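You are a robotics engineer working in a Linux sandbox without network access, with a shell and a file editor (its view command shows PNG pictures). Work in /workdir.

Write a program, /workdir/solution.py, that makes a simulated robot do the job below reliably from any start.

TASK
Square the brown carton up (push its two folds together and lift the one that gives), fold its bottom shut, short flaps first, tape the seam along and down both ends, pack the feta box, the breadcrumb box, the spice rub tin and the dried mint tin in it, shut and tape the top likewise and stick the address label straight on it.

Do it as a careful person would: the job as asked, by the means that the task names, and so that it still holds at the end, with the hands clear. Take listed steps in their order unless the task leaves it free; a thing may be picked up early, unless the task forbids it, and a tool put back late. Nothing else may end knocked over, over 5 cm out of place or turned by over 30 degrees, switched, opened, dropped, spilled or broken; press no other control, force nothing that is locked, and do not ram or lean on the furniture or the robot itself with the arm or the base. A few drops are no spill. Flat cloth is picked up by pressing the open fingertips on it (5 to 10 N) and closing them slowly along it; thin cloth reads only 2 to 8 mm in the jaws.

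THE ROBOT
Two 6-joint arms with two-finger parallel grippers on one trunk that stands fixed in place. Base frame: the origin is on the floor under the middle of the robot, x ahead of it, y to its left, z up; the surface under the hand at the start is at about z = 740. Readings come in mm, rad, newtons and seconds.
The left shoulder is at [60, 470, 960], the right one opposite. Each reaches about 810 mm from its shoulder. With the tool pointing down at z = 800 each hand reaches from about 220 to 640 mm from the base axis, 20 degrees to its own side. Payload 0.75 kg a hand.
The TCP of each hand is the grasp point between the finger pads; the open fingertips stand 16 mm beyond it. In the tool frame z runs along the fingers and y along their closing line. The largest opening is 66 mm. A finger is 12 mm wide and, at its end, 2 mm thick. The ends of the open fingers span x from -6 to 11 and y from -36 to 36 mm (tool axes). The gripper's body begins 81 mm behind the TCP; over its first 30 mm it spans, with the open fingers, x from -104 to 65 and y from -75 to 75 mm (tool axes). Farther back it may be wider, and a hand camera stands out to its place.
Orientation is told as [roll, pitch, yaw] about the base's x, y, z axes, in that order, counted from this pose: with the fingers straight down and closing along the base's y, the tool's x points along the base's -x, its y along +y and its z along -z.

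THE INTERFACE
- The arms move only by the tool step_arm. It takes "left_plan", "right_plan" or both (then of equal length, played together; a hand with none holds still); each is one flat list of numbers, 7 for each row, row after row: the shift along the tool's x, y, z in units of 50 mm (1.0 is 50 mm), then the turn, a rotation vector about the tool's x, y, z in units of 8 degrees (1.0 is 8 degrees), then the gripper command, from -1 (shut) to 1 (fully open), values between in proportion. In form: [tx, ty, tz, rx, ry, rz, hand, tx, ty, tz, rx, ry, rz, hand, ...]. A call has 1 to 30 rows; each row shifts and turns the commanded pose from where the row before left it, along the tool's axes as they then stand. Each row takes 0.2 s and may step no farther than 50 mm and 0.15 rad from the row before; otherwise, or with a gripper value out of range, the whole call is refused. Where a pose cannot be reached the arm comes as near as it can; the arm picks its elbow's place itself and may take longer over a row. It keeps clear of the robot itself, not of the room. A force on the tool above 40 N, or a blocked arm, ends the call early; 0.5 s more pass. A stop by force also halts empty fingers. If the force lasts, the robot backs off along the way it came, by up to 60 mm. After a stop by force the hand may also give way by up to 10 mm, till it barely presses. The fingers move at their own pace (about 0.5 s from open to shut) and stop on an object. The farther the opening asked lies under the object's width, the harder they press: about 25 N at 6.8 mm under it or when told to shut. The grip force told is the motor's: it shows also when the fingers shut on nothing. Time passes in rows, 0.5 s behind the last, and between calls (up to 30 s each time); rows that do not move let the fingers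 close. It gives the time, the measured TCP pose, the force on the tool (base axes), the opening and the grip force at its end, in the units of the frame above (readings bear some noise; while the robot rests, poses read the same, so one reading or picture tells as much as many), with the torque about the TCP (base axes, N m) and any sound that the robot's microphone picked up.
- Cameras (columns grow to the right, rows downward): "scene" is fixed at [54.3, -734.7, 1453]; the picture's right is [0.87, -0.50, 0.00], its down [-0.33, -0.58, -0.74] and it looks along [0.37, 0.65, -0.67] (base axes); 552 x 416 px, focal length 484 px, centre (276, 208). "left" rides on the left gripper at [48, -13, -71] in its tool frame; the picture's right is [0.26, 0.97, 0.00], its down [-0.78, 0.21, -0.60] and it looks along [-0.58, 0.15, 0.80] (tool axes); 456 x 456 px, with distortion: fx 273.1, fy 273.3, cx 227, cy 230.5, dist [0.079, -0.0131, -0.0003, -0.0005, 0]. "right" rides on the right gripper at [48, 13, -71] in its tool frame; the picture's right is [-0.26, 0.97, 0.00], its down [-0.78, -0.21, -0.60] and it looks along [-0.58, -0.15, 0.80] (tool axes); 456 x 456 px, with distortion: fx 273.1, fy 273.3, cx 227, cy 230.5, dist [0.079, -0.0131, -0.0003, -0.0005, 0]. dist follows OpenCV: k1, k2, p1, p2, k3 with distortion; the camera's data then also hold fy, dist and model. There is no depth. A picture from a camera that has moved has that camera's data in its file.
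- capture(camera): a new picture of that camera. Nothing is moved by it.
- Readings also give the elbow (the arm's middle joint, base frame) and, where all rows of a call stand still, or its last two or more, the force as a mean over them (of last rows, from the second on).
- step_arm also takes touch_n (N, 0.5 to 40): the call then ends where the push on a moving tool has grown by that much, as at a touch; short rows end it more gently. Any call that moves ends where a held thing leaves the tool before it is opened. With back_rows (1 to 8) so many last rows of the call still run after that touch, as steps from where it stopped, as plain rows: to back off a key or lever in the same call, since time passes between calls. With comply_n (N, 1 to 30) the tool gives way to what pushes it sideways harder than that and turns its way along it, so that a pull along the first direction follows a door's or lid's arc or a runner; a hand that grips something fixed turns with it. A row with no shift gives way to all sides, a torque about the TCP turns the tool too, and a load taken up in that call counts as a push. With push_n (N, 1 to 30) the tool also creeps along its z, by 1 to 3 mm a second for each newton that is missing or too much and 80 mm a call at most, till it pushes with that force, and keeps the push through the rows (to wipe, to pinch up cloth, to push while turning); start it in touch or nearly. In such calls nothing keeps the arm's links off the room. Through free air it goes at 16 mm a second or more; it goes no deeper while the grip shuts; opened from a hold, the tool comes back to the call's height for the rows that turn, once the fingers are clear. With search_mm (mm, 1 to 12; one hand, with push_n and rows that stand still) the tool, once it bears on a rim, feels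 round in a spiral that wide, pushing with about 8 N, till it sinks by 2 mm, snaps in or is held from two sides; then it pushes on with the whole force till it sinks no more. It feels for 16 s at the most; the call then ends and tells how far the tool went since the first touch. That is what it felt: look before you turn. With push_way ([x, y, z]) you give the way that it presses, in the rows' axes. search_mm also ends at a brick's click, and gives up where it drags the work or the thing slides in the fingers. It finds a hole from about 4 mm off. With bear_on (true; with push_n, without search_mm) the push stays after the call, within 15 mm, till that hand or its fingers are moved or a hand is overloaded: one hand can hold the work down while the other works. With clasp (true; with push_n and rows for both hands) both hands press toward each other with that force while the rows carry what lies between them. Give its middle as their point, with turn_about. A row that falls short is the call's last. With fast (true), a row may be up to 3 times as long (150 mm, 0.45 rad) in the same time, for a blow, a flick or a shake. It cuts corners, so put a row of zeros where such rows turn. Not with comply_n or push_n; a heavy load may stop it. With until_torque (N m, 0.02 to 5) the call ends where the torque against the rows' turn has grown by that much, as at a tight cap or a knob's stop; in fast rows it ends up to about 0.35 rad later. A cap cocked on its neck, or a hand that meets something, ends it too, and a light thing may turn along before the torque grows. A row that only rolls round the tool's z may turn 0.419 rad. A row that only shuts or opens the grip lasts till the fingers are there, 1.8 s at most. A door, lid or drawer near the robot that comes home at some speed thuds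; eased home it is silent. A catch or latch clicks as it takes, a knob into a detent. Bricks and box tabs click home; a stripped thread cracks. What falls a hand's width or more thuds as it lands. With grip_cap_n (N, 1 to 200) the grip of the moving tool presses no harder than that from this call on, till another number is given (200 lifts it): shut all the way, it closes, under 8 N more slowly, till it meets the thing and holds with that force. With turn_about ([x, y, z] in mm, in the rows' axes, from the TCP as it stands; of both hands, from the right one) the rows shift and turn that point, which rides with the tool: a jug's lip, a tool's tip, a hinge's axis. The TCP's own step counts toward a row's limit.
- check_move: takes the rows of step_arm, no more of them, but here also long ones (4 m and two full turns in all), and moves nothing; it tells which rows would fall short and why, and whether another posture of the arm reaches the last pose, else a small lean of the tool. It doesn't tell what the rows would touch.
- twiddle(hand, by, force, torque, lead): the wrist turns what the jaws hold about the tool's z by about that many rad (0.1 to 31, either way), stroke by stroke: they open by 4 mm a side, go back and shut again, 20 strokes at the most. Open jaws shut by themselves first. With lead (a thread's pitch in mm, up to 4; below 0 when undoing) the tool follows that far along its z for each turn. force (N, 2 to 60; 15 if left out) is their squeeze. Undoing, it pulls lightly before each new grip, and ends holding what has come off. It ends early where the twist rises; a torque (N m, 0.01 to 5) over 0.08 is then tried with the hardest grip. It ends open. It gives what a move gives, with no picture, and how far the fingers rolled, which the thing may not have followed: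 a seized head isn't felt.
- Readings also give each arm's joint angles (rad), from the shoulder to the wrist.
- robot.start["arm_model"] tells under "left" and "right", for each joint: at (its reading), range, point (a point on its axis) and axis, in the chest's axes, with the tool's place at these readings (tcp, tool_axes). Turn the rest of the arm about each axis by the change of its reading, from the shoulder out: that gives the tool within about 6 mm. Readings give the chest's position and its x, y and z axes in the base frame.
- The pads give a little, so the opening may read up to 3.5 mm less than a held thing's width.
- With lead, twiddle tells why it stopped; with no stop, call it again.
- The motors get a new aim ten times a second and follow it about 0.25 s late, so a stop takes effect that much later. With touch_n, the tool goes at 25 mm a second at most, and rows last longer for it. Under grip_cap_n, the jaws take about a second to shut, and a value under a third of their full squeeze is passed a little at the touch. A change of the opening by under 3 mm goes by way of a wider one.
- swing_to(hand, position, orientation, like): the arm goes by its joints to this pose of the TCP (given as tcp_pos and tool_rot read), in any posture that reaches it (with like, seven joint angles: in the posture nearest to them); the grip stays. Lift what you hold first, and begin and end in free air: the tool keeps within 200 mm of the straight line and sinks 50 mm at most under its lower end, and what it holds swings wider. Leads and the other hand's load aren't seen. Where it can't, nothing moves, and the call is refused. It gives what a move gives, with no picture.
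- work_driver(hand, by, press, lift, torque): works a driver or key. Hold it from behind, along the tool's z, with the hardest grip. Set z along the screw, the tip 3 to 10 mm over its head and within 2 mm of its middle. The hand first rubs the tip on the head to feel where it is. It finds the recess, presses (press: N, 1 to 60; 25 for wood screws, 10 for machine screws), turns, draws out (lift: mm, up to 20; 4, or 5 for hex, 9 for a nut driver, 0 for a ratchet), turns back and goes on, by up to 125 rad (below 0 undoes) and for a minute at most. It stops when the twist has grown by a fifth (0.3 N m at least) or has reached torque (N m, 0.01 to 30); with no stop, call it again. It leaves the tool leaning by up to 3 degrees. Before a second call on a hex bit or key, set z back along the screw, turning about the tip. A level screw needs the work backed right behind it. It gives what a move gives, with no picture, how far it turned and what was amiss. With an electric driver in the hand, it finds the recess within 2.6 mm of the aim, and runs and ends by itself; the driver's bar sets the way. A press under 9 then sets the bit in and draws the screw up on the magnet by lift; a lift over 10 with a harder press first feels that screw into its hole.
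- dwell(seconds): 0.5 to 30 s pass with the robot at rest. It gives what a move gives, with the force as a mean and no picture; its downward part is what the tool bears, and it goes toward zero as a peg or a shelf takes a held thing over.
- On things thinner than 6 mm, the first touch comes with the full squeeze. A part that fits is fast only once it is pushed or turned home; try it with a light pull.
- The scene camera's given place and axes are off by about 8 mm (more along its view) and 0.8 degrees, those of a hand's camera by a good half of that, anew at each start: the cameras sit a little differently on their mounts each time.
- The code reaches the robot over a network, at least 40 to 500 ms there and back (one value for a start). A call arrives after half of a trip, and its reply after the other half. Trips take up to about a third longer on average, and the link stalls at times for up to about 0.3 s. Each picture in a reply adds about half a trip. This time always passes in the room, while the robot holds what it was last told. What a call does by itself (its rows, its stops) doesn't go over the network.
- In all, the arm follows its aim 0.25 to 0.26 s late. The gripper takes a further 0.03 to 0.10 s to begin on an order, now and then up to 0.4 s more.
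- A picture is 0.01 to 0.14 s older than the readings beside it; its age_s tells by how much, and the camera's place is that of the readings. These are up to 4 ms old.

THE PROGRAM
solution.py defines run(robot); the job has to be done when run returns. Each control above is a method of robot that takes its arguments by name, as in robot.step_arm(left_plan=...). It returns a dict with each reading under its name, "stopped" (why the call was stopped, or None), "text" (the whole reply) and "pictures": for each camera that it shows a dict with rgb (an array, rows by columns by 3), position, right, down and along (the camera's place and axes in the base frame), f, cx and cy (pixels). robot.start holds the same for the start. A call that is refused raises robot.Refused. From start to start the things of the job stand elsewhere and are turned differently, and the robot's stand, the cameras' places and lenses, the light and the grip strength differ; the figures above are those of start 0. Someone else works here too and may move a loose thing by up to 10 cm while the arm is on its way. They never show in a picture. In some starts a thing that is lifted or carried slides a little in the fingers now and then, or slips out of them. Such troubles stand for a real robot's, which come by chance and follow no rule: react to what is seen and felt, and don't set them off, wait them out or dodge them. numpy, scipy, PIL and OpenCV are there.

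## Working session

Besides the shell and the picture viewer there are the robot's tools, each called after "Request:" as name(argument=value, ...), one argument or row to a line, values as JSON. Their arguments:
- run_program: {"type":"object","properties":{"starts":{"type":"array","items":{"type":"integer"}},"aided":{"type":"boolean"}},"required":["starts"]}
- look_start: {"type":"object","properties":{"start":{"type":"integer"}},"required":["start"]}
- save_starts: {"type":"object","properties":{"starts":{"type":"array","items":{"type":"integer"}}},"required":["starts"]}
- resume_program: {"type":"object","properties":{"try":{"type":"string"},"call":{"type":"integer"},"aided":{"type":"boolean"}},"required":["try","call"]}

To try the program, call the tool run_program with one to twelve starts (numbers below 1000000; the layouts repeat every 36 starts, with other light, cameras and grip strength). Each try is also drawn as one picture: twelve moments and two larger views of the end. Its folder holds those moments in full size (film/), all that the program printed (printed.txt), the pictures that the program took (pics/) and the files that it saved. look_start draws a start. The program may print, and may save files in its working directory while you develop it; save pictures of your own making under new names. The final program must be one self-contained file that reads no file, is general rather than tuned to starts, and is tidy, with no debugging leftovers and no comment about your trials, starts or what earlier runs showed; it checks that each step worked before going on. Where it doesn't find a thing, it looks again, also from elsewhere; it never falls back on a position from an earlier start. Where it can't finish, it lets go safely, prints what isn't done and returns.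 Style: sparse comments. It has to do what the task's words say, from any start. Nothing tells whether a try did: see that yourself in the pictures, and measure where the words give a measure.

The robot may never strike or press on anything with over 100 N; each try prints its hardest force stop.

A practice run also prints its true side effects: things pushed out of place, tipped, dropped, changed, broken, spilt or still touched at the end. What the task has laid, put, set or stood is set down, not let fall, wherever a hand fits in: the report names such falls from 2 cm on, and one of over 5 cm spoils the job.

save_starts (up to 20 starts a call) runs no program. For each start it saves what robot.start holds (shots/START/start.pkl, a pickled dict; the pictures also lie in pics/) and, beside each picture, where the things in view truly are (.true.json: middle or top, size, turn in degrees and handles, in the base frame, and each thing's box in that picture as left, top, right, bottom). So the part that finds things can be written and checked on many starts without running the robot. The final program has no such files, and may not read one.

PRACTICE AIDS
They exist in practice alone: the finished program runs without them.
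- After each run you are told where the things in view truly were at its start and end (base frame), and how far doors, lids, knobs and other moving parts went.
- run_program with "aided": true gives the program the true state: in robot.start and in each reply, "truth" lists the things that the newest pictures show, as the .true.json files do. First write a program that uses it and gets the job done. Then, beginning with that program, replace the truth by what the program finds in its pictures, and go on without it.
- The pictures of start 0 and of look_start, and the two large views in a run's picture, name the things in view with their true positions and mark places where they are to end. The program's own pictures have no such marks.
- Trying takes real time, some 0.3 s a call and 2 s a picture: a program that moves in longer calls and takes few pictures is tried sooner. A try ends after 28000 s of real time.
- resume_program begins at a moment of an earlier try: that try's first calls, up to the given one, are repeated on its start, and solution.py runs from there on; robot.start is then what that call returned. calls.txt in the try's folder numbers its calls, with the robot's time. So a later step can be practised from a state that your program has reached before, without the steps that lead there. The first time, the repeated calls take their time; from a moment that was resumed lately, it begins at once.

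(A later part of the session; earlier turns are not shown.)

```bash
cd /workdir; cat src/base.py src/rig.py src/main.py
```

```text
import collections
import contextlib
import functools
import itertools
import math
import numpy as np
import cv2
from scipy.spatial.transform import Rotation as Rot
from scipy.ndimage import map_coordinates
from scipy.optimize import least_squares

A = np.array
TABLE = 740.0
DOWN = np.diag([-1.0, 1.0, -1.0])
EX, EY, EZ = np.eye(3)
TIP, MID, UNDER = (A([x, 0.0, 15.5]) for x in (-1.5, 3.75, 9.0))
SHUT = -1.0
SIDE = {'left': -1.0, 'right': 1.0}
Q_LO = A([-3.054, -1.815, 0.2, -3.054, -1.832, -3.054])
Q_HI = A([3.054, 1.221, 3.106, 3.054, 2.199, 3.054])
UPPER, BEND, FORE, HAND = math.hypot(300, 60), math.atan2(60, 300), 300.0, 199.8


def unit(v):
    v = np.asarray(v, float)
    return v / (np.linalg.norm(v) + 1e-12)


def rot(axis, deg):
    return cv2.Rodrigues(unit(axis) * math.radians(deg))[0]


def rotvec(R):
    return Rot.from_matrix(R).as_rotvec()


def from_rotvec(v):
    return cv2.Rodrigues(np.asarray(v, float))[0]


def tool_axes(z, y=None, x=None):
    z = unit(z)
    if y is None:
        y = np.cross(z, x)
    y = unit(np.asarray(y, float) - z * np.dot(y, z))
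    return np.column_stack([np.cross(y, z), y, z])


def heading(deg):
    return A([math.cos(math.radians(deg)), math.sin(math.radians(deg)), 0.0])


def bearing(v):
    return math.degrees(math.atan2(v[1], v[0]))


def wrap(deg, period=360):
    return (deg + period / 2) % period - period / 2


def lean(deg, toward, roll=0.0):
    """Tool axes with the fingers leaning from straight down toward a level direction, the camera below."""
    z = -EZ * math.cos(math.radians(deg)) + toward * math.sin(math.radians(deg))
    return tool_axes(z, y=np.cross(EZ, toward)) @ rot(EZ, roll)


def _ry(a):
    c, s = math.cos(a), math.sin(a)
    return A([[c, 0, s], [0, 1, 0], [-s, 0, c]])


def _rz(a):
    c, s = math.cos(a), math.sin(a)
    return A([[c, -s, 0], [s, c, 0], [0, 0, 1]])


def shoulder(hand):
    return A([60.0, -470.0 * SIDE[hand], 960.0])


def chain(hand, q):
    """TCP, tool axes, joint points and joint axes."""
    s, S = SIDE[hand], shoulder(hand)
    R1 = _rz(s * q[0])
    E = S + R1 @ _ry(q[1] + BEND) @ EZ * UPPER
    R3 = R1 @ _ry(q[1] + q[2])
    W = E + R3[:, 2] * FORE
    R4 = R3 @ _rz(s * q[3])
    R5 = R4 @ _ry(q[4])
    R = R5 @ _rz(s * q[5])
    axes = A([s * EZ, R1[:, 1], R1[:, 1], s * R3[:, 2], R4[:, 1], s * R5[:, 2]])
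    return W + R[:, 2] * HAND, R, A([S, S, E, W, W, W]), axes


def postures(hand, p, R):
    """All joint sets for a pose, whatever the limits."""
    s = SIDE[hand]
    w = p - R[:, 2] * HAND - shoulder(hand)
    d = np.linalg.norm(w)
    c = (d * d - UPPER ** 2 - FORE ** 2) / (2 * UPPER * FORE)
    if abs(c) > 1:
        return []
    e = math.acos(c)
    head = math.atan2(w[1], w[0])
    q1 = math.atan2(math.hypot(w[0], w[1]), w[2]) - math.atan2(FORE * math.sin(e), UPPER + FORE * c) - BEND
    M = (_rz(head) @ _ry(q1 + e + BEND)).T @ R
    b = math.acos(max(-1.0, min(1.0, M[2, 2])))
    return [A([s * head, q1, e + BEND, s * math.atan2(k * M[1, 2], k * M[0, 2]), k * b,
               s * math.atan2(k * M[2, 1], -k * M[2, 0])]) for k in (1, -1)]


def slack(q):
    return float(min((q - Q_LO).min(), (Q_HI - q).min()))


def ik(hand, p, R, near=None):
    qs = [q for q in postures(hand, p, R) if slack(q) > 0]
    if not qs:
        return None
    return qs[0] if near is None else min(qs, key=lambda q: np.abs(q - near).sum())
class Failed(Exception):
    pass


class NoRoom(Failed):
    pass


class Stopped(Failed):
    """A move ended early: by force, by a blocked arm, or because the load left the hand."""


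# Degrees a joint trails its aim: per N m of weight, for friction, for friction per N m, and per N m of push.
SAG = A([0, 0.193, 0.064, 0.575, 0.047, 0])
DRAG = A([0.15, 0.49, 0.108, 0.066, 0.197, 0.18])
DRAG_LOAD = A([0, 0.082, 0.077, 0.267, 0.2, 0])
YIELD = A([0.36, 0.25, 0.22, 0.58, 0.6, 0])
ROW_TURN = math.radians(8)
SLACK = np.zeros(3)
PARKED = np.radians([15, -8, 92, 0, 96, 15])
DECK = span((-300, 176), (-600, 600), (0, 831))
Load = collections.namedtuple('Load', 'thing mass centre')
Stop = collections.namedtuple('Stop', 'p R grip push', defaults=(None, SLACK))


def at(point, R, grip=None, push=SLACK, tip=TIP):
    """The stop that has the fingertips at the point, pushing with so many newtons."""
    return Stop(A(point, float) - R @ tip, R, grip, push)


def interpolate(last, groups, speed, turn):
    """Even steps through groups of stops that are reached together."""
    for group in groups:
        group = [b if b.grip is not None else b._replace(grip=a.grip) for a, b in zip(last, (Stop(*g) for g in group))]
        steps = [(b.p - a.p, rotvec(a.R.T @ b.R), b.push - a.push) for a, b in zip(last, group)]
        need = max(max(np.linalg.norm(d) / speed, math.degrees(np.linalg.norm(v)) / turn, np.linalg.norm(f) / 5) for d, v, f in steps)
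        n = max(1, math.ceil(need - 1e-3))
        for t in np.arange(1, n + 1) / n:
            yield [Stop(a.p + d * t, a.R @ from_rotvec(v * t), b.grip, a.push + f * t) for a, b, (d, v, f) in zip(last, group, steps)]
        last = group


def told_pose(reply, hand):
    return A(reply[hand + '_tcp_pos'], float), Rot.from_euler('xyz', reply[hand + '_tool_rot']).as_matrix() @ DOWN


class Arm:
    """Joint angles here are true ones: the readings plus the calibrated offsets."""

    def __init__(self, hand, reply):
        self.hand = hand
        self.offset, self.mount, self.stand = np.zeros(6), np.zeros(6), np.zeros(3)
        self.way, self.trim = np.zeros(6), np.zeros(6)
        self.grip, self.push = 1.0, SLACK
        self.unload()
        self.read(reply)
        self.halt(reply)

    def halt(self, reply):
        self.aim, self.goal, self.push, self.synced = told_pose(reply, self.hand), self.q, SLACK, False

    def take(self, thing, mass, centre, points, tip=TIP):
        """Notes what the hand holds, in the tool's axes; tip is the point that it pushes with."""
        self.load, self.held, self.tip = Load(thing, mass, centre), points, tip

    def unload(self):
        self.load, self.held, self.tip = None, np.zeros((0, 3)), TIP

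    @property
    def lost(self):
        return bool(self.load and self.load.mass and self.opening < 12)

    def read(self, reply):
        self.reading = np.delete(A(reply[self.hand + '_joint angles'], float), 2)
        self.force = A(reply[self.hand + '_contact_force'], float)
        self.opening = reply[self.hand + '_opening']

    @property
    def q(self):
        return self.reading + self.offset

    def place(self, q):
        p, R = chain(self.hand, q)[:2]
        return p + self.stand, R

    @property
    def pose(self):
        return self.place(self.q)

    @property
    def target(self):
        return self.place(self.goal)

    @property
    def miss(self):
        return self.pose[0] - self.target[0]

    def solve(self, p, R, near=None):
        near = self.goal if near is None else near
        qs = [q for q in postures(self.hand, p - self.stand, R) if slack(q - self.offset) > 0]
        return min(qs, key=lambda q: np.abs(q - near).sum()) if qs else None

    def lead(self, q):
        p, R, P, axes = chain(self.hand, q)
        masses = [((P[1] + P[2]) / 2, 0.8, 2), ((P[2] + P[3]) / 2, 0.9, 3), (P[3] + R[:, 2] * 80, 0.9, 6)]
        if self.load:
            masses.append((p + R @ self.load.centre, self.load.mass, 6))
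        g = np.zeros(6)
        for c, m, n in masses:
            r = c - P[:n]
            g[:n] += 0.00981 * m * (r[:, 1] * axes[:n, 0] - r[:, 0] * axes[:n, 1])
        push = np.cross(axes, p + R @ self.tip - P) @ self.push / 1000
        return np.radians(SAG * g + YIELD * push + self.way * (DRAG + DRAG_LOAD * np.abs(g)))

    def row(self, q, grip, push):
        step = q - self.goal
        self.way = np.clip(self.way + step / 0.001, -1, 1)
        self.trim *= np.exp(-np.abs(step).max() / 0.5)
        self.goal, self.grip, self.push = q, grip, push
        p, R = chain(self.hand, q - self.offset + self.lead(q) + self.trim)[:2]
        p0, R0 = self.aim
        shift, turn = R0.T @ (p - p0), rotvec(R0.T @ R)
        k = min(1.0, 49.0 / (np.linalg.norm(shift) + 1e-9), 0.147 / (np.linalg.norm(turn) + 1e-9))
        self.aim = p0 + R0 @ shift * k, R0 @ from_rotvec(turn * k)
        return [*(shift * k / 50), *(turn * k / ROW_TURN), grip]

    def wait(self, rows=1):
        return [(self.goal, self.grip, self.push)] * rows

    def here(self):
        return Stop(*self.target, self.grip, self.push)

    def line(self, stops, speed=25.0, turn=6.0):
        """Rows (joints, grip, push) through the stops, at mm and degrees a row."""
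        return self.rows([stop for stop, in interpolate([self.here()], [[s] for s in stops], speed, turn)])

    def rows(self, stops):
        q, rows = self.goal, []
        for stop in stops:
            q, last = self.solve(stop.p, stop.R, q), q
            if q is None or np.abs(q - last).max() > 0.7:
                raise Failed(f'the {self.hand} arm cannot reach {np.round(stop.p)}')
            rows.append((q, stop.grip, stop.push))
        return rows

    def ease(self, q):
        """Degrees to spare before a joint's stop, a stretched elbow or a straight wrist."""
        return math.degrees(min(slack(q - self.offset), q[2] - 0.4, abs(q[4]) - 0.08))

    def follow(self, stops):
        """An easy way through the stops, if it can be in the present posture; as its ease and its joint sets."""
        first = Stop(*stops[0])
        path = [first] + [s for s, in interpolate([first], [[s] for s in stops[1:]], 35, 12)]
        best = -99.0, None
        for q in sorted(postures(self.hand, first.p - self.stand, first.R), key=lambda q: np.abs(q - self.goal).sum()):
            qs = [q]
            for stop in path:
                q = self.solve(stop.p, stop.R, q)
                if q is None or np.abs(q - qs[-1]).max() > 0.9:
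                    break
                qs.append(q)
            else:
                ease = min(map(self.ease, qs[1:]))
                if best[0] < min(ease, 10.5):
                    best = ease, [(q, stop.grip) for q, stop in zip(qs[1:], path)]
        return best

    def swing(self, stations, speed=36.0, grip=None):
        """Rows that go by the joints through the given postures."""
        q, rows = self.goal, []
        for q1 in stations:
            poses = [chain(self.hand, q + (q1 - q) * t)[:2] for t in np.linspace(0, 1, 7)]
            need = max(max(np.linalg.norm(a[0] - b[0]) / speed, np.linalg.norm(rotvec(a[1].T @ b[1])) / (speed / 290))
                       for a, b in zip(poses, poses[1:]))
            n = max(1, math.ceil(max(6 * need, np.abs(q1 - q).max() / 0.16)))
            rows += [(q + (q1 - q) * t, self.grip if grip is None else grip, SLACK) for t in np.arange(1, n + 1) / n]
            q = q1
        return rows

    def camera(self, shot):
        """True place and axes of the hand camera for a shot (joint readings, told place, told axes)."""
        reading, place, axes = shot
        p0, R0 = chain(self.hand, reading)[:2]
        p, R = self.place(reading + self.offset)
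        return p + R @ (R0.T @ (place - p0) + self.mount[:3]), R @ from_rotvec(self.mount[3:]) @ R0.T @ axes


class Rig:
    def __init__(self, robot):
        self.robot = robot
        self.left, self.right = Arm('left', robot.start), Arm('right', robot.start)
        self.arms = {'left': self.left, 'right': self.right}
        self.reply = robot.start
        self.world, self.heard, self.hidden = {}, [], set()

    def call(self, name, **args):
        try:
            reply = getattr(self.robot, name)(**args)
        except self.robot.Refused as why:
            self.halt()
            raise Failed(f'the robot refused: {why}') from None
        self.heard += str(reply.get('heard', '')).replace(',', ' ').split()
        if 'left_tcp_pos' in reply:
            self.reply = reply
            for arm in self.arms.values():
                arm.read(reply)
        stopped = reply.get('stopped') or next((f'{key}: {reply[key]}' for key in reply if 'out of reach' in key), None)
        if stopped:
            self.halt()
            raise Stopped(stopped)
        return reply

    def halt(self):
        for arm in self.arms.values():
            arm.halt(self.reply)

    def play(self, plans, rest=0):
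        """Runs {arm: rows} together."""
        n = max(len(rows) for rows in plans.values()) + rest
        for start in range(0, n, 30):
            args = {}
            for arm, rows in plans.items():
                part = [rows[min(i, len(rows) - 1)] for i in range(start, min(start + 30, n))]
                args[arm.hand + '_plan'] = [float(x) for row in part for x in arm.row(*row)]
            self.call('step_arm', **args)
            if any(arm.lost for arm in plans):
                raise Stopped('the load has left the hand')

    def swing_to(self, arm, q):
        """A move through free air that also fixes where the robot's aim lies."""
        arm.way, arm.trim, arm.goal, arm.push, arm.synced = np.sign(q - arm.goal), np.zeros(6), q, SLACK, True
        told = q - arm.offset + arm.lead(q)
        arm.aim = p, R = chain(arm.hand, told)[:2]
        self.call('swing_to', hand=arm.hand, position=p.tolist(), like=np.insert(told, 2, 0).tolist(),
                  orientation=Rot.from_matrix(R @ DOWN).as_euler('xyz').tolist())

    def go(self, arm, *points, speed=25.0, turn=6.0, rest=0):
        self.play({arm: arm.line(points, speed, turn)}, rest)

    def both(self, pairs, speed=25.0, turn=6.0, rest=0):
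        """Takes the hands together through pairs of stops (left, right)."""
        left, right = zip(*interpolate([self.left.here(), self.right.here()], pairs, speed, turn))
        self.play({self.left: self.left.rows(left), self.right: self.right.rows(right)}, rest)

    def obstacles(self, *but):
        return [box for name, parts in self.world.items() if name not in but for box in parts]

    def rooms(self, arm, way, but):
        """The clearances along a way of (joints, grip) from the table, the things and the robot itself."""
        other = self.right if arm is self.left else self.left
        boxes = self.obstacles(*but)
        if 'arm' not in but:
            boxes += arm_shape(other, other.goal, other.grip)[0]
        for q, grip, *_ in way:
            points = arm_shape(arm, q, arm.grip if grip is None else grip)[1]
            room = min(clearance(points, boxes), 1e3 if 'table' in but else points[:, 2].min() - TABLE)
            if clearance(points, [DECK]) < 45:
                room = min(room, clearance(arm_shape(arm, q - arm.offset, 1.0)[1], [DECK]))
            yield room

    def room(self, arm, way, but=()):
        return min(self.rooms(arm, way, but))

    def rate(self, arm, stops, but, floor=-99.0):
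        """The lesser of ease and room along the stops, and the posture to begin in."""
        ease, way = arm.follow(stops)
        return (min(ease, self.room(arm, way, but)), way[0][0]) if way and ease > floor else (-99.0, None)

    def choose(self, arm, options, but=('carton', 'table', 'arm'), enough=12.0):
        """The first of the {option: stops} with ease and room to spare, else the best; and its first posture."""
        best = -99.0, None, None
        for option, stops in options.items():
            score, q = self.rate(arm, stops, but, best[0])
            if score > best[0]:
                best = score, option, q
            if best[0] >= enough:
                break
        if best[0] < -6:
            raise NoRoom(f'the {arm.hand} arm finds no room to work')
        return best[1:]

    def routes(self, arm, q):
        """Lists of postures that lead to q, the plainest first."""
        def raised(q, by):
            p, R = arm.place(q)
            inward = unit((shoulder(arm.hand) - p) * [1, 1, 0])
            ups = (arm.solve(p + EZ * by + inward * k, R, q) for k in (0, 40, 90))
            return [up for up in ups if by and up is not None and np.abs(up - q).max() < 1.2][:1]

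        for a, b, parked in ((0, 0, 0), (0, 90, 0), (90, 0, 0), (90, 90, 0), (180, 180, 0), (0, 0, 1), (120, 120, 1)):
            yield raised(arm.goal, a) + [PARKED] * parked + raised(q, b) + [q]
        dice = np.random.default_rng(0)
        for k in range(70):
            via = arm.goal + (q - arm.goal) * dice.random(6) + dice.normal([0, -0.35, 0, 0, 0, 0], [0.1, 0.2, 0.25, 0.2, 0.3, 0.2])
            yield raised(arm.goal, 60 * (k % 3)) + [np.clip(via, Q_LO + 0.15, Q_HI - 0.15)] + raised(q, 70 * (k % 2)) + [q]

    def travel(self, arm, q, grip=None, speed=36.0, but=(), rest=0):
        """Goes to a posture by the joints, over whatever is in the way; swing_to bridges a straight wrist."""
        grip = arm.grip if grip is None else grip
        if np.abs(q - arm.goal).max() < 1e-4 and grip == arm.grip:
            return
        first, last = self.rooms(arm, [(arm.goal, grip), (q, grip)], but)
        least, best = 21.0, None
        for route in self.routes(arm, q):
            rows, lack = arm.swing(route, speed, grip), 0.0
            for i, room in enumerate(self.rooms(arm, rows, but)):
                lack = max(lack, min(25, first + speed / 6 * i, last + speed / 6 * (len(rows) - 1 - i)) - 3 - room)
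                if lack >= least:
                    break
            else:
                least, best = lack, rows
            if least <= 0:
                break
        if not best:
            raise NoRoom(f'the {arm.hand} arm finds no free way')
        bent = [abs(row[0][4] - arm.offset[4]) > 0.14 for row in best]
        for by_rows, part in itertools.groupby(zip(best, bent, [True] + bent), lambda entry: entry[1] and entry[2]):
            rows, arm.grip = [entry[0] for entry in part], grip
            if by_rows:
                self.play({arm: rows}, rest)
            else:
                self.swing_to(arm, rows[-1][0])
        if not arm.synced or np.abs(arm.q - q).max() > 0.3 or np.linalg.norm(arm.miss) > 20:
            self.swing_to(arm, q)

    def settle(self, *arms, tolerance=1.2):
        """Trims the aim until the free hands stand where they should."""
        for _ in range(3):
            off = [a for a in arms if np.linalg.norm(a.miss) > tolerance]
            if not off:
                return
            for arm in off:
                miss = arm.goal - arm.q
                back = (miss * arm.way < 0) & (np.abs(miss) > 0.0015)
                arm.trim += np.where(back, 0.3, 1.0) * miss
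                arm.way = np.where(back, np.sign(miss), arm.way)
            self.play({arm: arm.wait() for arm in off})

    def fingers(self, arm, opening, rest=1):
        self.play({arm: [(arm.goal, grip_for(opening), arm.push)]}, rest)

    def look(self, arm):
        view = View(self.call('capture', camera=arm.hand)['pictures'][arm.hand])
        view.arm, view.shot = arm, (arm.reading, view.p, view.R)
        view.p, view.R = arm.camera(view.shot)
        return view


def grip_for(opening):
    return float(np.clip(opening / 33.0 - 1, -1, 1))


def camera_frame(hand):
    s = SIDE[hand]
    right = unit([-0.26 * s, 0.97, 0])
    along = A([-0.58, -0.15 * s, 0.80])
    along = unit(along - right * (along @ right))
    return A([48.0, 13.0 * s, -71.0]), np.column_stack([right, np.cross(along, right), along])


def withdraw(rig, arm, shift):
    p, R = arm.target
    rig.go(arm, Stop(p + unit(shift) * 10, R), Stop(p + shift, R), speed=15)


def back_off(rig):
    """Takes the empty hands away from whatever they are near."""
    for arm in rig.arms.values():
        if arm.lost:
            thing = arm.load.thing
            thing.place([*(thing.centre + arm.pose[0])[:2] / 2, thing.turn])
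            arm.unload()
            arm.grip = 1.0
        for back, up in ((35, 70), (15, 45), (30, 10)):
            if arm.load is None and rig.room(arm, [(arm.q, arm.grip)], ['arm']) < 30:
                with contextlib.suppress(Failed):
                    withdraw(rig, arm, EZ * up - arm.target[1][:, 2] * back)
                    break


@contextlib.contextmanager
def recovering(rig):
    try:
        yield
    except Failed as trouble:
        print(f'Trouble: {trouble}')
        back_off(rig)
class Job:
    def __init__(self, rig):
        self.rig, self.sleeve, self.box, self.goods, self.gun, self.label = rig, None, None, [], None, None

    def look_round(self):
        self.sleeve, self.goods, self.gun, self.label = survey(self.rig)

    def square(self):
        bring_gun(self.rig, self.gun, ASIDE)
        square_up(self.rig, self.sleeve)

    def stand(self):
        self.box = stand_up(self.rig, self.sleeve)

    def fold(self):
        fold_flaps(self.rig, self.box)

    def tape(self):
        tape_seam(self.rig, self.box, self.gun)

    def turn(self):
        self.box = turn_over(self.rig, self.box)
        open_wide(self.rig, self.box)

    def fill(self):
        pack_all(self.rig, self.box, self.goods)

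    def address(self):
        stick_label(self.rig, self.box, self.label)

    def steps(self):
        return [('finding the things', self.look_round), ('squaring the carton up', self.square), ('standing it bottom up', self.stand),
                ('folding the bottom', self.fold), ('taping the bottom', self.tape), ('turning the carton over', self.turn),
                ('packing the goods', self.fill), ('folding the top', self.fold), ('taping the top', self.tape),
                ('sticking the label on', self.address)]

    def clear_hands(self):
        rig = self.rig
        for arm in rig.arms.values():
            thing = arm.load and arm.load.thing
            with contextlib.suppress(Failed):
                if isinstance(thing, Gun):
                    lay_gun_down(rig, thing, thing.home)
                elif isinstance(thing, Item):
                    set_down(rig, arm, thing, thing.foot, thing.turn, thing.grip)
        back_off(rig)
        for arm in rig.arms.values():
            with contextlib.suppress(Failed):
                rig.travel(arm, PARKED)


def run(robot):
    job = Job(Rig(robot))
    steps = job.steps()
    try:
        while steps:
            steps[0][1]()
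            steps.pop(0)
    except Failed as reason:
        print(f'Stopped because {reason}. Not done: {", ".join(name for name, _ in steps)}.')
    job.clear_hands()
```

```bash
cd /workdir; cat src/things.py src/carry.py
```

```text
class Thing:
    """Something on the table. Its pose is x, y and the heading of its length; e and n are its level axes."""
    sure, period, height, half = 0.5, 360, 30.0, 50.0

    def __init__(self, name, pose):
        self.name, self.moved = name, 0.0
        self.place(pose)

    def place(self, pose):
        self.pose = A(pose, float)
        self.centre, self.turn = A([pose[0], pose[1], TABLE]), float(pose[2])
        self.e, self.n, self.axes = heading(self.turn), heading(self.turn + 90), rot(EZ, self.turn)

    def at(self, x, y, z):
        return self.centre + self.axes @ A([x, y, z])

    def solids(self, *spans):
        return [box.moved(self.at(0, 0, 0), self.axes) for box in spans]

    def sight(self, views, reach):
        """Takes the pose from the views if they show the thing within reach."""
        pose, score = self.find(views, reach)
        if score > self.sure:
            turn = wrap(pose[2] - self.turn, self.period)
            self.moved = math.dist(pose[:2], self.pose[:2]) + abs(math.radians(turn)) * self.half
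            self.place([pose[0], pose[1], self.turn + turn])
        return score > self.sure


class Sleeve(Thing):
    """The carton before it stands up. x runs from the left fold to the right one, from its middle when flat."""
    sure, half = 0.17, 150.0

    def __init__(self, pose, angle=0.0):
        super().__init__('carton', pose)
        self.angle = angle

    @property
    def height(self):
        return 10 + 160 * math.sin(math.radians(self.angle))

    def boxes(self):
        shift = 160 * math.cos(math.radians(self.angle))
        return self.solids(span((min(-198, shift - 198), max(40, shift + 38)), (-131, 131), (0, self.height)))

    def find(self, views, reach):
        if reach > 200:
            return fit_edges(views, sleeve_lines(self.angle), self.pose, (150, reach, 180))
        return fit_edges(views, sleeve_lines(self.angle), self.pose, (reach, reach, 8 + reach / 9))

    def gauge(self, views):
        """Finds how far the walls stand up, and where; returns how well that fits."""
        fits = {a: Sleeve(self.pose, a).find(views, 240 if len(views) > 3 and not a else 150) for a in (0, 18, 40, 65, 90)}
        rough = max(fits, key=lambda a: fits[a][1])
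        fits = {a: Sleeve(fits[rough][0], a).find(views, 36) for a in range(rough - 12, rough + 13, 6) if 0 <= a <= 96}
        angle = max(fits, key=lambda a: fits[a][1])
        angle = 90 if angle > 80 and 90 in fits else angle
        if fits[angle][1] > self.sure:
            self.angle = angle
            self.place(fits[angle][0])
        return fits[angle][1]


RIM = {'bottom': 177.5, 'top': 100.5}
LID = 8.0
SPREAD = -52.0


class Carton(Thing):
    """x runs along the seam to the right, y across it, z up from the creases of the upper short flaps."""
    sure, period, half = 0.19, 180, 120.0

    def __init__(self, pose, side, short=0.0, long=0.0):
        super().__init__('carton', pose)
        self.side, self.height, self.short, self.long = side, RIM[side], [short] * 2, [long] * 2

    def at(self, x, y, z):
        return super().at(x, y, z + self.height)

    def block(self, above):
        return self.solids(span((-119, 119), (-84, 84), (-self.height, above)))

    def walls(self):
        walls = self.solids(*[span((-118, 118), (80 * k, 84 * k), (-self.height, 4)) for k in (-1, 1)],
                            *[span((115 * k, 119 * k), (-80, 80), (-self.height, 0)) for k in (-1, 1)])
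        flap = span((-2, 2), (-80, 80), (0, 81))
        return walls + [flap.moved(self.at(117 * k, 0, 0), self.axes @ rot(EY, -k * a)) for k, a in zip((-1, 1), self.short)]

    def long_flaps(self):
        flap = span((-117, 117), (-2, 2), (0, 81))
        return [flap.moved(self.at(0, 82 * k, 4), self.axes @ rot(EX, k * a)) for k, a in zip((-1, 1), self.long)]

    def boxes(self):
        return self.walls() + self.long_flaps()

    def find(self, views, reach):
        return fit_edges(views, carton_lines(TABLE + self.height, self.short, self.long), self.pose, (reach, reach, 8 + reach / 9))

    def flap_angle(self, views, long, sign):
        """90 if the flap doesn't stand out."""
        shut = (self.long if long else self.short)[sign > 0] > 75
        angles = np.arange((30 if shut else -90) if long else -30, 61, 3)
        *scores, flat = [edge_score(views, flap_lines(TABLE + self.height, long, sign, a), self.pose[None], 3)[0] for a in (*angles, 87)]
        least = max(0.26 if shut else 0.1 if long else 0.22, 0 if long else flat + 0.06)
        return float(angles[np.argmax(scores)]) if max(scores) > least else 90.0

    def gauge(self, views):
        """Finds how the flaps stand, and the carton; returns how well that fits."""
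        pose, score = self.find(views, 120)
        for short, long in ((0, 0), (0, SPREAD), (90, 0), (90, SPREAD), (90, 52), (90, 90)) if score < 0.24 else ():
            pose, score = max((pose, score), Carton(self.pose, self.side, short, long).find(views, 120), key=lambda fit: fit[1])
        if score > self.sure:
            self.place(pose)
            self.short, self.long = ([self.flap_angle(views, long, sign) for sign in (-1, 1)] for long in (False, True))
        return score


class Item(Thing):
    """One of the goods; floor is the level that it stands on."""

    def __init__(self, name, colour, size):
        super().__init__(name, (400, 130, 0))
        self.colour, self.size, self.round, self.floor = colour, A(size, float), size[0] == size[1], BOARD
        self.period, self.half = 180, 0.0 if self.round else size[0] / 2

    @property
    def foot(self):
        return self.centre + EZ * (self.floor - TABLE)

    def boxes(self):
        return [Box(self.foot + EZ * self.size[2] / 2, self.axes, self.size)]

    def find(self, views, reach):
        a, b, height = self.size
        shape = [prism((-a / 2, a / 2), (-b / 2, b / 2), (self.floor, self.floor + height), self.round)]
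        turns = [self.turn] if self.round else [self.turn, self.turn + 60, self.turn - 60]
        guesses = [(x, y, turn) for x, y in patches(views, self.colour, self.floor + 0.7 * height, self.pose, reach) for turn in turns]
        return fit_colour(views, self.colour, shape, [self.pose] + guesses, 0 if self.round else 12)

    def headings(self):
        return [self.turn + k for k in (range(0, 360, 30) if self.round else (0, 180))]

    def hold(self, foot, toward, grip, height=0.0, force=0.0):
        """The hand's stop for the item at foot; grip is its lean and how far ahead of the middle it holds."""
        return Stop(foot + EZ * (self.size[2] - 2 + height) + heading(toward) * grip[1], lean(grip[0], heading(toward)), None, -EZ * force)

    def way(self, foot, toward, grip, height=90):
        return [self.hold(foot, toward, grip, z)._replace(grip=1.0) for z in (height, 0)]


BOARD = 748.0
GOODS = [('feta box', 'blue', (85, 52, 36)), ('breadcrumb box', 'yellow', (90, 50, 40)),
         ('spice rub tin', 'red', (54, 54, 38)), ('dried mint tin', 'green', (50, 50, 42))]
ROLLER = A([141.0, -47.5, 0.0])
GUN_HOLD = A([-42.0, -16.5, -7.0])
GUN_GRIP = tool_axes([math.sin(math.radians(40)), 0, -math.cos(math.radians(40))], y=-EY)
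GUN_PLAY = 0.002
GUN_SHAPE = [span((-18, 89), (-43, 63), (-29, 29)), span((-153, -18), (-28, -5), (-17, 17)), span((89, 153), (-60, -5), (-29, 29))]
GUN_RED = [prism((-153, -24), (-26.7, -6.3), (751, 787)), prism((-2, 73), (-27.5, 47.5), (795, 796), True)]


class Gun(Thing):
    """x runs from the handle to the roller, z through the roll; hold and grip are the hand's pose on it."""
    sure, half = 0.62, 100.0

    def __init__(self, pose=(450, -540, 0)):
        super().__init__('tape gun', pose)
        self.hold, self.grip, self.home = GUN_HOLD, GUN_GRIP, None

    def at(self, x, y, z):
        return super().at(x, y, z + 29)

    def boxes(self):
        return self.solids(*GUN_SHAPE)

    def find(self, views, reach):
        hubs = patches(views, 'red', 797, self.pose, reach + 40)
        guesses = [(*(hub - rot(EZ, turn)[:2, :2] @ (35.5, 10)), turn) for hub in hubs for turn in range(-180, 180, 20)]
        return fit_colour(views, 'red', GUN_RED, [self.pose] + guesses, 6)

    def over(self, height, force=0.0):
        return Stop(self.at(*self.hold) + EZ * height, self.axes @ self.grip, None, -EZ * force)

    def skewed(self, angle):
        """The gun turned about the place where it is held."""
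        gun = Gun((*(self.at(*self.hold) - rot(EZ, self.turn + angle) @ self.hold)[:2], self.turn + angle))
        gun.hold, gun.grip = self.hold, self.grip
        return gun

    def correct(self, shift, droop):
        """Takes in that the roller lies so far along z, and that the nose has sunk by the angle."""
        back = rot(EY, -droop)
        self.hold, self.grip = ROLLER + back @ (self.hold - ROLLER - EZ * shift), back @ self.grip

    def load(self, arm):
        points = np.vstack([box.edges(25) for box in GUN_SHAPE])
        arm.take(self, 0.45, *[(p - self.hold) @ self.grip for p in (10 * EX, points, ROLLER)])

    def on(self, box, x, z, tilt, along=0.0, up=0.0):
        """The roller at x, z over the lid, the handle tilted ahead, pushing along the run and up."""
        ahead, g = -box.e, math.radians(tilt)
        down, side = -EZ * math.cos(g) - ahead * math.sin(g), np.cross(EZ, ahead)
        axes, push = np.column_stack([down, np.cross(side, down), side]), ahead * along + EZ * up
        twist = GUN_PLAY * np.cross(ROLLER - self.hold, push @ axes)[2]
        return Stop(box.at(x, 0, LID + z) + axes @ (self.hold - ROLLER), axes @ rot(EZ, twist) @ self.grip, None, push)

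    def run(self, box, *points):
        return [self.on(box, *point) for point in points]


class Label(Thing):
    """It lies on its feeder, with the end that points to the robot standing out."""
    period = 180

    def __init__(self, pose=(590, 80, 0), height=75.0):
        super().__init__('address label', pose)
        self.height = height

    def boxes(self):
        return self.solids(span((-33, 85), (-60, 60), (0, 75)))

    def find(self, views, reach):
        level = TABLE + self.height
        guesses = [(x, y, self.turn + k) for x, y in patches(views, 'white', level, self.pose, reach) for k in (0, 60, -60)]
        return fit_colour(views, 'white', [prism((-57, 57), (-38, 38), (level,))], guesses)


def leaflet_boxes(views):
    """The leaflet that leans behind the work, if it shows."""
    strip = [[A([(x, k * (210 + more), TABLE + 1.39 * max(x, 0)) for x in (-more, 70) for k in (-1, 1)]) for more in (0, 16)]]
    pose, score = fit_colour(views, 'white', strip, [(x, y, 0) for x in (630, 680, 730) for y in (-150, -270, -390)], 6)
    sheet = span((0, 10), (-215, 215), (0, 330))
    return [sheet.moved(A([*pose[:2], TABLE]), rot(EZ, pose[2]) @ rot(EY, 36))] if score > 0.3 else []


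def lookouts(rig, thing):
    """Takes the free hands to one place after another from which they see the thing."""
    near, far = sorted(rig.arms.values(), key=lambda arm: math.dist(shoulder(arm.hand), thing.centre))
    looks = [(near, 0, 0, 0), (far, 0, 0, 0), (near, 50, 0, 0), (near, -50, 0, 0),
             (near, 0, 0, 150), (near, 0, 0, -150), (near, 0, 120, 0), (far, 25, -100, 0)]
    for arm, swing, x, y in looks:
        target = thing.centre + A([x, y, thing.height])
        toward = bearing(target - shoulder(arm.hand)) + swing
        options = [(k, toward + h, 0) for k in (12, 20, 4, 27, 34, 41, 48, -4) for h in (0, 20, -20)]
        if arm.load is None:
            with contextlib.suppress(NoRoom):
                point_camera(rig, arm, target, min(440, 260 + 1.4 * thing.half), options)
                yield arm


def locate(rig, thing, views=(), reach=120.0):
    """Finds the thing in the views, or else in more of them from elsewhere."""
    views, more = list(views), lookouts(rig, thing)
    while not (views and thing.sight(views, reach)):
        arm = next(more, None)
        if arm is None:
            raise Failed(f'the {thing.name} is not in sight')
        views.append(rig.look(arm))
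        reach += 25 * (len(views) > 2)
    rig.world[thing.name] = thing.boxes()


def inspect(rig, *states):
    """Looks at the carton from two sides at least; returns the one of these states that it is in, and the views."""
    rig.world['carton'] = states[0].boxes()
    views, more = [], lookouts(rig, states[0])
    for arms in itertools.chain([set(itertools.islice(more, 2))], ([arm] for arm in more)):
        views += [rig.look(arm) for arm in rig.arms.values() if arm in arms]
        scores = [state.gauge(views) for state in states]
        best = states[np.argmax(scores)]
        if len(views) > 1 and max(scores) > best.sure and best.sight(views, 12):
            rig.world['carton'] = best.boxes()
            return best, views
    raise Failed('the carton is not in sight')


def confirm(rig, thing, arm, slack):
    """A last look before the hand closes in."""
    if thing.sight([rig.look(arm)], 130):
        rig.world[thing.name] = thing.boxes()
        if thing.moved > slack:
            raise Failed(f'the {thing.name} has been moved')
    elif thing.name not in rig.hidden:
        back_off(rig)
        locate(rig, thing)
        if thing.moved < 15:
            rig.hidden.add(thing.name)
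        raise Failed(f'the {thing.name} did not show from close by')


def survey(rig):
    """Finds the carton, the goods, the tape gun and the label."""
    views = calibrate(rig)
    sleeve, goods, gun, label = Sleeve((440, -250, -90)), [Item(*data) for data in GOODS], Gun(), Label()
    for target, toward in (((640, -300), 15), ((440, -300), 25), ((440, -560), -10)):
        options = [(k, toward + h, 0) for k in (0, 10, 20) for h in (0, 20, -20)]
        point_camera(rig, rig.right, A([*target, TABLE]), 370, options, 0.335)
        views.append(rig.look(rig.right))
    rig.world['leaflet'] = leaflet_boxes(views)
    for thing, reach in [(item, 280) for item in goods] + [(label, 220), (gun, 260), (sleeve, 240)]:
        locate(rig, thing, views, reach)
    middle = np.mean([item.centre for item in goods], 0)
    rig.world['board'] = [span((-112, 112), (-112, 112), (0, 8)).moved(middle, goods[0].axes)]
    return sleeve, goods, gun, label
def clasp_and_turn(rig, path, lift, squeeze, across, skew=0.0):
    """Carries the carton by its end walls along (middle of the hold, turn, roll, left hand's dip, right hand's tilt)."""
    left, right = rig.left, rig.right

    def left_stop(frame, option, gap=0.0, force=squeeze):
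        middle, turn, roll, dip, _ = frame
        e = heading(turn)
        R = rot(EZ, option[1]) @ rot(np.cross(EZ, e), dip * option[2]) @ rot(e, roll + option[0]) @ lean(90, e)
        return at(middle - e * (118.5 + gap + 5 * abs(R[:, 0] @ e)) - rot(e, roll) @ EZ * skew, R, SHUT, e * force, MID)

    def right_stop(frame, option, gap=0.0, force=squeeze):
        middle, turn, roll, _, tilt = frame
        e = heading(turn)
        R = rot(e, roll + across) @ lean(90 - tilt, -e, option)
        return at(middle + e * (118.5 + gap + 5 * abs(R[:, 0] @ e)), R, grip_for(62), -e * force, MID)

    def above(frame, by):
        return (frame[0] + EZ * by, *frame[1:])

    keys = [path[0], above(path[0], lift[0]), *path[1:-1], above(path[-1], lift[1]), above(path[-1], 10)]
    frames = [tuple(x + (y - x) * t for x, y in zip(a, b)) for a, b in zip(keys, keys[1:])
              for t in np.linspace(0, 1, 2 + int(max(abs(b[1] - a[1]), abs(b[2] - a[2])) / 9))[1:]]
    picks = {}
    lefts = [(r, yaw, k) for yaw in (0, -15, -25, 15, -35) for k in (1, 0.6) for r in (0, 90, 180, -90, -120, -150, 150, 60)]
    for arm, stop, options in ((left, left_stop, lefts), (right, right_stop, (0, 180))):
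        ways = {o: [stop(above(path[0], 50), o, 30, 0), stop(path[0], o, 15, 0), *[stop(f, o) for f in frames],
                    stop(path[-1], o, 25, 0)] for o in options}
        picks[arm], q = rig.choose(arm, ways, ('carton', 'arm'))
        rig.travel(arm, q, ways[picks[arm]][0].grip)

    def pair(frame, gap=0.0, force=squeeze):
        return left_stop(frame, picks[left], gap, force), right_stop(frame, picks[right], gap, force)

    rig.both([pair(path[0], 15, 0)], 20)
    rig.settle(left, right, tolerance=2.5)
    rig.both([pair(path[0], 0, 2), pair(path[0])], 5)
    rig.both([pair(f) for f in frames], 15)
    with contextlib.suppress(Stopped):
        rig.both([pair(path[-1], 0, squeeze * 0.7), pair(above(path[-1], -2), 0, 4)], 4)
    rig.both([pair(path[-1], 14, 0)], 4)
    rig.both([pair(above(path[-1], 30), 35, 0)])


def work_place(rig):
    places = [(394 - 0.3 * k, -215 - k, -52 + k / 20) for k in range(0, 71, 10)]
    return max(places, key=lambda pose: min(14, room_for(rig, Carton(pose, 'top', 90, 90))))


def stand_up(rig, sleeve):
    """Sets the squared carton on its top flaps, bottom up."""
    for _ in range(3):
        box = Carton(work_place(rig), 'bottom')
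        start, end = sleeve.at(-79, 0, 113.5), box.at(0, 30, -46.5)
        middle = (start + end) / 2 * [1, 1, 0] + EZ * (TABLE + 205)
        with recovering(rig):
            path = [(start, sleeve.turn, 0, 24, 10), (middle, (sleeve.turn + box.turn) / 2, -50, 0, 15), (end, box.turn, -90, 10, 26)]
            clasp_and_turn(rig, path, (70, 30), 12, 90, 6)
        if inspect(rig, box, sleeve)[0] is box:
            return box
        if sleeve.angle < 80:
            square_up(rig, sleeve)
    raise Failed('the carton does not stand up')


def turn_over(rig, box):
    for _ in range(3):
        goal = Carton(work_place(rig), 'top')
        start, end = box.at(0, 0, -70), goal.at(0, 0, -23)
        middle = (start + end) / 2 * [1, 1, 0] + EZ * (TABLE + 210)
        with recovering(rig):
            clasp_and_turn(rig, [(start, box.turn, 0, 20, 26), (middle, -70, 90, 0, 0), (end, goal.turn, 180, 20, -26)], (70, 90), 15, 0)
        if inspect(rig, goal, box)[0] is goal:
            return goal
    raise Failed('the carton is not turned over')
```

```bash
cd /workdir; cat src/square.py; cat tp.py tp3.py lg.py
```

```text
def room_for(rig, *things):
    """Least clearance of the carton, in any of these places, from everything else."""
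    return clearance(np.vstack([box.edges(20) for thing in things for box in thing.boxes()]), rig.obstacles('carton'))


def spare(rig, arm, stops):
    return min(9.0, rig.rate(arm, stops, ('carton', 'table', 'arm'))[0])


def between(first, last, angle=0.0):
    steps = 2 + int(max(math.dist(first.pose[:2], last.pose[:2]) / 25, abs(first.turn - last.turn) / 6))
    return [Sleeve(pose, angle) for pose in np.linspace(first.pose, last.pose, steps)]


def behind_fold(sleeve, hold, gap=0.0, up=2.0, force=0.0, down=0.0):
    """The shut left hand on the table behind the left fold; hold is its lean, heading and roll."""
    R = lean(hold[0], heading(sleeve.turn + hold[1]), hold[2])
    return at(sleeve.at(-198 - gap, 0, up), R, SHUT, sleeve.e * force - EZ * down, MID)


def on_fold(sleeve, tilt, angle, gap=0.0, up=0.0, force=0.0, along=0.0):
    """The open right hand on the right fold, which swings round the foot of its wall."""
    spoke, ahead = (sleeve.axes @ rot(EY, -a) @ EX for a in (angle, angle + 90))
    R = lean(np.interp(angle, [60, 90, 160], [tilt, 15, 5]), -sleeve.e)
    return at(sleeve.at(36, 0, 3.7 + up) + spoke * (161 + gap), R, grip_for(56), ahead * along - spoke * force)


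def squaring_ends(rig):
    """Places with room to bend the carton over, each with the left hand's hold there; the best first."""
    ends = []
    for x, y, turn in ((405, -95, -86), (405, -122, -86), (375, -135, -80), (395, -148, -80), (340, -150, -72), (350, -172, -75), (315, -175, -65), (305, -198, -62)):
        end = Sleeve((*(A([x, y]) + 198 * heading(turn)[:2]), turn), 50)
        ways = {hold: [behind_fold(end, hold, *gap) for gap in ((0, 2), (25, 17), (70, 140))] for hold in itertools.product((44, 50), (5, 20, -10), [-90])}
        score, hold = max(((spare(rig, rig.left, way), hold) for hold, way in ways.items()), key=lambda pair: pair[0])
        ends.append((min(score, room_for(rig, end)), end, hold))
    return sorted(ends, key=lambda entry: -entry[0])


def squaring_plan(rig, sleeve, ends, least):
    """How the carton can be squared from where it lies: score, left hold, right tilt, end place and left hold there."""
    angle = max(2, sleeve.angle)
    holds = [(k, h, -90) for k in ((35, 40, 29) if angle < 55 else (46,)) for h in (20, 5, 35, -10)]
    holds = [(spare(rig, rig.left, [behind_fold(sleeve, hold, 12, 60), behind_fold(sleeve, hold, 11, -1)]), hold) for hold in holds]
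    score, hold = max(holds, key=lambda pair: pair[0])
    best = least - 0.1, None
    for limit, end, last in ends:
        limit = min(limit, score)
        if limit > best[0]:
            limit = min(limit, room_for(rig, *between(sleeve, end, max(50, angle))[1:]))
        if limit > best[0]:
            limit = min(limit, spare(rig, rig.left, [behind_fold(sleeve, hold), behind_fold(end, last)]))
        for tilt in (25, 16) if limit > best[0] else ():
            arc = [on_fold(sleeve, tilt, angle, 10, 60), on_fold(sleeve, tilt, angle, 10, -4), on_fold(sleeve, tilt, max(50, angle))]
            arc += [on_fold(end, tilt, a) for a in (50, 90, 136)]
            best = max(best, (min(limit, spare(rig, rig.right, arc)), (hold, tilt, end, last)), key=lambda pair: pair[0])
    return best


def press_way(rig, arm, path, spots):
    """A way for the hand to press on one of the spots of the flat carton while it follows the path; or None."""
    tools = [(k, -65, roll) for k in (35, 40) for roll in (0, -90)] if arm is rig.left else [(0, 20, 0), (20, 20, 0)]
    for (k, h, roll), spot in itertools.product(tools, spots):
        points, R = [flat.at(*spot, 10) for flat in path], lean(k, heading(h), roll)
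        way = [at(b, R, SHUT, 3 * unit(b - a) - 8 * EZ, UNDER) for a, b in zip(points[:1] + points, points)]
        way = [Stop(way[0].p + EZ * 45, R, SHUT), *way]
        if spare(rig, arm, way) > 6:
            return way


def drag(rig, sleeve, goal, ways):
    for arm, way in ways.items():
        rig.travel(arm, rig.choose(arm, {0: way})[1], SHUT)
    rig.settle(*ways, tolerance=2.0)
    for stops in (lambda way: way[1:2], lambda way: way[2:], lambda way: [Stop(way[-1].p + EZ * 45, way[-1].R)]):
        if len(ways) == 2:
            rig.both(list(zip(stops(ways[rig.left]), stops(ways[rig.right]))), 8)
        else:
            rig.go(rig.right, *stops(ways[rig.right]), speed=8)
    sleeve.place(goal.pose)


def better_place(rig, sleeve, ends, good):
    """A place where the flat carton can be squared, or one nearer to that, and ways for the hands to drag it there."""
    def effort(first, last):
        return math.dist(first.pose[:2], last.pose[:2]) + 2 * abs(first.turn - last.turn)

    def ways_to(goal, spots):
        path, ways = between(sleeve, goal), {}
        for arm in spots if room_for(rig, *path) > least else ():
            ways[arm] = press_way(rig, arm, path, spots[arm])
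            if not ways[arm]:
                return None
        return ways and (goal, ways)

    turns = [sleeve.turn] + [sleeve.turn + wrap(turn - sleeve.turn) for turn in range(-100, -51, 12)]
    goals = [Sleeve((x, y, turn)) for x in range(370, 471, 20) for y in range(-390, -189, 20) for turn in turns]
    goals = (g for g in sorted(goals, key=lambda g: effort(sleeve, g))
             if g.at(-198, 0, 0)[0] > 290 and room_for(rig, g) > 12 and squaring_plan(rig, g, ends, good)[1])
    goals, least = list(itertools.islice(goals, 24)), min(6.0, room_for(rig, sleeve) - 2)
    two = {rig.left: [(x, y) for x in (-160, -100) for y in (-70, 0, 70, -105, 105)], rig.right: [(140, 40), (140, -40), (60, -60)]}
    moves = [(goal, two) for goal in goals]
    steps = []
    for way, length in itertools.product(range(0, 360, 15), (20, 40, 65, 90)):
        ahead, goal = heading(way - sleeve.turn)[:2], Sleeve(sleeve.pose + heading(way) * length)
        steps += [(goal, two), (goal, {rig.right: [ahead / np.abs(ahead / (170, 108)).max()]})]
    for turn in (-24, -16, -8, 8, 16, 24):
        goal = Sleeve((*(sleeve.at(-130, 0, 0) + 130 * heading(sleeve.turn + turn))[:2], sleeve.turn + turn))
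        steps.append((goal, {rig.right: [(170, 0)]}))
    if goals:
        moves += sorted(steps, key=lambda step: min(effort(step[0], goal) for goal in goals))
    return next(filter(None, (ways_to(*move) for move in moves if move[0].pose[0] > 330)), None)


def open_sleeve(rig, sleeve, plan, offset):
    """Pushes the folds together, lifts the right one and bends the walls over, so that they stay square."""
    left, right = rig.left, rig.right
    (hold, tilt, end, last), first = plan, max(2, sleeve.angle)
    for arm, way in ((left, [behind_fold(sleeve, hold, 12, 60), behind_fold(sleeve, hold), behind_fold(end, last)]),
                     (right, [on_fold(sleeve, tilt, first, 10, 60), *[on_fold(end, tilt, a) for a in (50, 90, 136)]])):
        rig.travel(arm, rig.choose(arm, {0: way})[1], way[0].grip)
    confirm(rig, Sleeve(sleeve.pose, sleeve.angle), right, 25)
    rig.world['carton'] = sleeve.solids(span((-198, 198), (-131, 131), (0, 170)))
    rig.both([(behind_fold(sleeve, hold, 11, 12), on_fold(sleeve, tilt, first, 10, 6))], 15)
    rig.settle(left, right, tolerance=1.5)
    rig.both([(behind_fold(sleeve, hold, 10, -2, 0, 5), on_fold(sleeve, tilt, first, 10, -11 if first < 10 else 3))], 4)
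    low, high = (np.clip((arm.pose[0] + arm.pose[1] @ tip)[2] - TABLE, -5, 5) for arm, tip in ((left, MID + EY * 2), (right, UNDER)))
    high = (high if first < 10 else 0) + offset - 0.3

    def pair(where, hold, angle, force=None):
        force = force or np.interp(angle, [10, 25, 35, 50, 70, 85], [14, 10, 7, 4, 5, 9])
        stop, up = on_fold(where, tilt, angle, 0, high, force, 2.3), np.interp(angle, [30, 50], [0, 5])
        return behind_fold(where, hold, -up / math.tan(math.radians(angle)), low + 2 + up, -stop.push @ where.e), stop

    rig.go(right, on_fold(sleeve, tilt, first, 7, high), speed=3)
    rig.settle(right, tolerance=0.7)
    rig.both([(behind_fold(sleeve, hold, 0, low - 1, force, 2.5), on_fold(sleeve, tilt, first, 0, high, force))
              for force in (5, np.interp(first, [10, 35], [14, 7]))], 4)
    rig.both([pair(sleeve, hold, first + a) for a in (2, 4, 6)], 4)
    half = max(50, first + 6)
    for angles in np.split(np.linspace(first + 8, half, 11), [4]):
        rig.both([pair(sleeve, hold, a) for a in angles], 12)
        if np.linalg.norm(right.miss) > 12:
            raise Failed('the fold did not give')
    slide, sleeve.angle = between(sleeve, end), half
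    rig.both([pair(where, mix, half) for where, mix in zip(slide, np.linspace(hold, last, len(slide)))], 12)
    sleeve.place(end.pose)
    rig.both([pair(end, last, a) for a in np.linspace(half, 85, 10)], 12)
    rig.both([pair(end, last, 88, 20)], 4)
    rig.go(left, behind_fold(end, last, 14, low + 7), speed=2)
    sleeve.angle = 90.0
    rig.world['carton'] = sleeve.boxes()
    rig.go(left, behind_fold(end, last, 25, 17), behind_fold(end, last, 70, 140))
    rig.travel(left, PARKED)
    rig.go(right, *[on_fold(end, tilt, a, 0, high, np.interp(a, [85, 100, 120, 160], [20, 16, 9, 5]), 2.3) for a in range(91, 137, 3)], speed=10)
    rig.call('dwell', seconds=7)
    rig.go(right, *[on_fold(end, tilt, a, np.interp(a, [92, 120], [1.5, 0]), high, np.interp(a, [112, 120], [0, 3])) for a in range(132, 91, -4)], speed=8)
    withdraw(rig, right, end.e * 60 + EZ * 30)


def square_up(rig, sleeve):
    offsets = iter((0, -1.5, 1.5, -3, 3, 0, -1, 1))
    for _ in range(12):
        ends = squaring_ends(rig)
        good = min(7.0, ends[0][0] - 0.5)
        score, plan = squaring_plan(rig, sleeve, ends, good - 7)
        move = better_place(rig, sleeve, ends, good) if score < good - 2 and sleeve.angle < 10 else None
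        with recovering(rig):
            if move:
                drag(rig, sleeve, *move)
            elif plan:
                open_sleeve(rig, sleeve, plan, next(offsets, 0))
        inspect(rig, sleeve)
        if sleeve.angle > 80:
            return
    raise Failed('the carton does not square up')
import sys; from lib import *
log,V,arms=loadrun(sys.argv[1]); lo,hi=int(sys.argv[2]),int(sys.argv[3])
import pickle
k=4 if lo<260 else 8
st=pickle.load(open(f'runs/{sys.argv[1]}/ck_{k}.pkl','rb')); b=st['job']['box'][2]; ax=b['axes']; c=b['centre']+EZ*(b['height']+8)
for n,name,kw,o,A_,*who in log:
    if lo<=n<=hi and 'left_tcp_pos' in o and name!='capture':
        a=mkarm(A_['right']); p,R=a.pose; pt,Rt=a.target; l=mkarm(A_['left'])
        r=(p+R@a.tip-c)@ax; rt=(pt+Rt@a.tip-c)@ax
        print(n,who[0][0][:10],'aim',rt.round(),'is',r.round(),'push',(a.push@ax).round(),'F',(a.force@ax).round(),f'op{a.opening:.1f}','rot',(np.degrees(rotvec(R@Rt.T))@ax).round(1),'q',np.degrees(a.q).round(),o.get('heard') or '')
import sys; from lib import *
for d in sum((sorted(glob.glob(f'runs/{r}_*')) for r in sys.argv[1:]),[]):
  L=pickle.load(open(d+'/log.pkl','rb'))['log']; out=[]; prev=None
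  marks=[int(l[3:].split('/')[0]) for l in open(d+'/notes.txt') if l.startswith('D7@')]+[9999]
  for i,(n,name,kw,o,A_,*who) in enumerate(L):
    w=who[0][0] if who[0] else ''
    if w=='draw_tape' and L[i-1][5]==['start_tape']:
        k=8 if n>marks[0] else 4
        st=pickle.load(open(f'{d}/ck_{k}.pkl','rb')); b=st['job']['box'][2]; ax=b['axes']
        def f(j):
            a=mkarm(L[j][4]['right']); p,R=a.pose; pt,Rt=a.target; m=(p+R@a.tip-pt-Rt@a.tip)@ax; t=a.miss@ax
            return f'{m[0]:4.0f}{m[1]:4.0f}{m[2]:4.0f} ({t[0]:3.0f}{t[2]:4.0f}) o{a.opening:.1f} '+str(L[j][3].get('heard') or '').replace(', ','').replace('rip','r').replace('snap','S').ljust(4)
        j=next(j for j in range(i+2,len(L)) if L[j][5]!=['pin_aside'])
        print(d[5:].replace('_start','/').ljust(6),'B' if k==4 else 'T',n,f"{-mkarm(L[i-1][4]['right']).push@ax[:,0]:2.0f}N",f(i-1),'|',f(i),'|',f(i+1),'|',f(j))
import sys; from lib import *
log,V,arms=loadrun(sys.argv[1]); lo,hi=int(sys.argv[2]),int(sys.argv[3])
for n,name,kw,o,A_,*who in log:
    if lo<=n<=hi and 'left_tcp_pos' in o:
        s=f"{n} {who[0][0][:9] if who and who[0] else name[:4]} {len(kw.get('left_plan',kw.get('right_plan',[])))//7} t={o['time_s']:.0f}"
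        for h in SIDE:
            a=mkarm(A_[h]); p,R=a.pose; s+=f" | {(p+R@MID).round()} e{(p-a.target[0]).round()} F{a.force.round()} {a.opening:.0f}"
        print(s.replace('. ',' ').replace('.]',']'),o.get('heard') or '')
```

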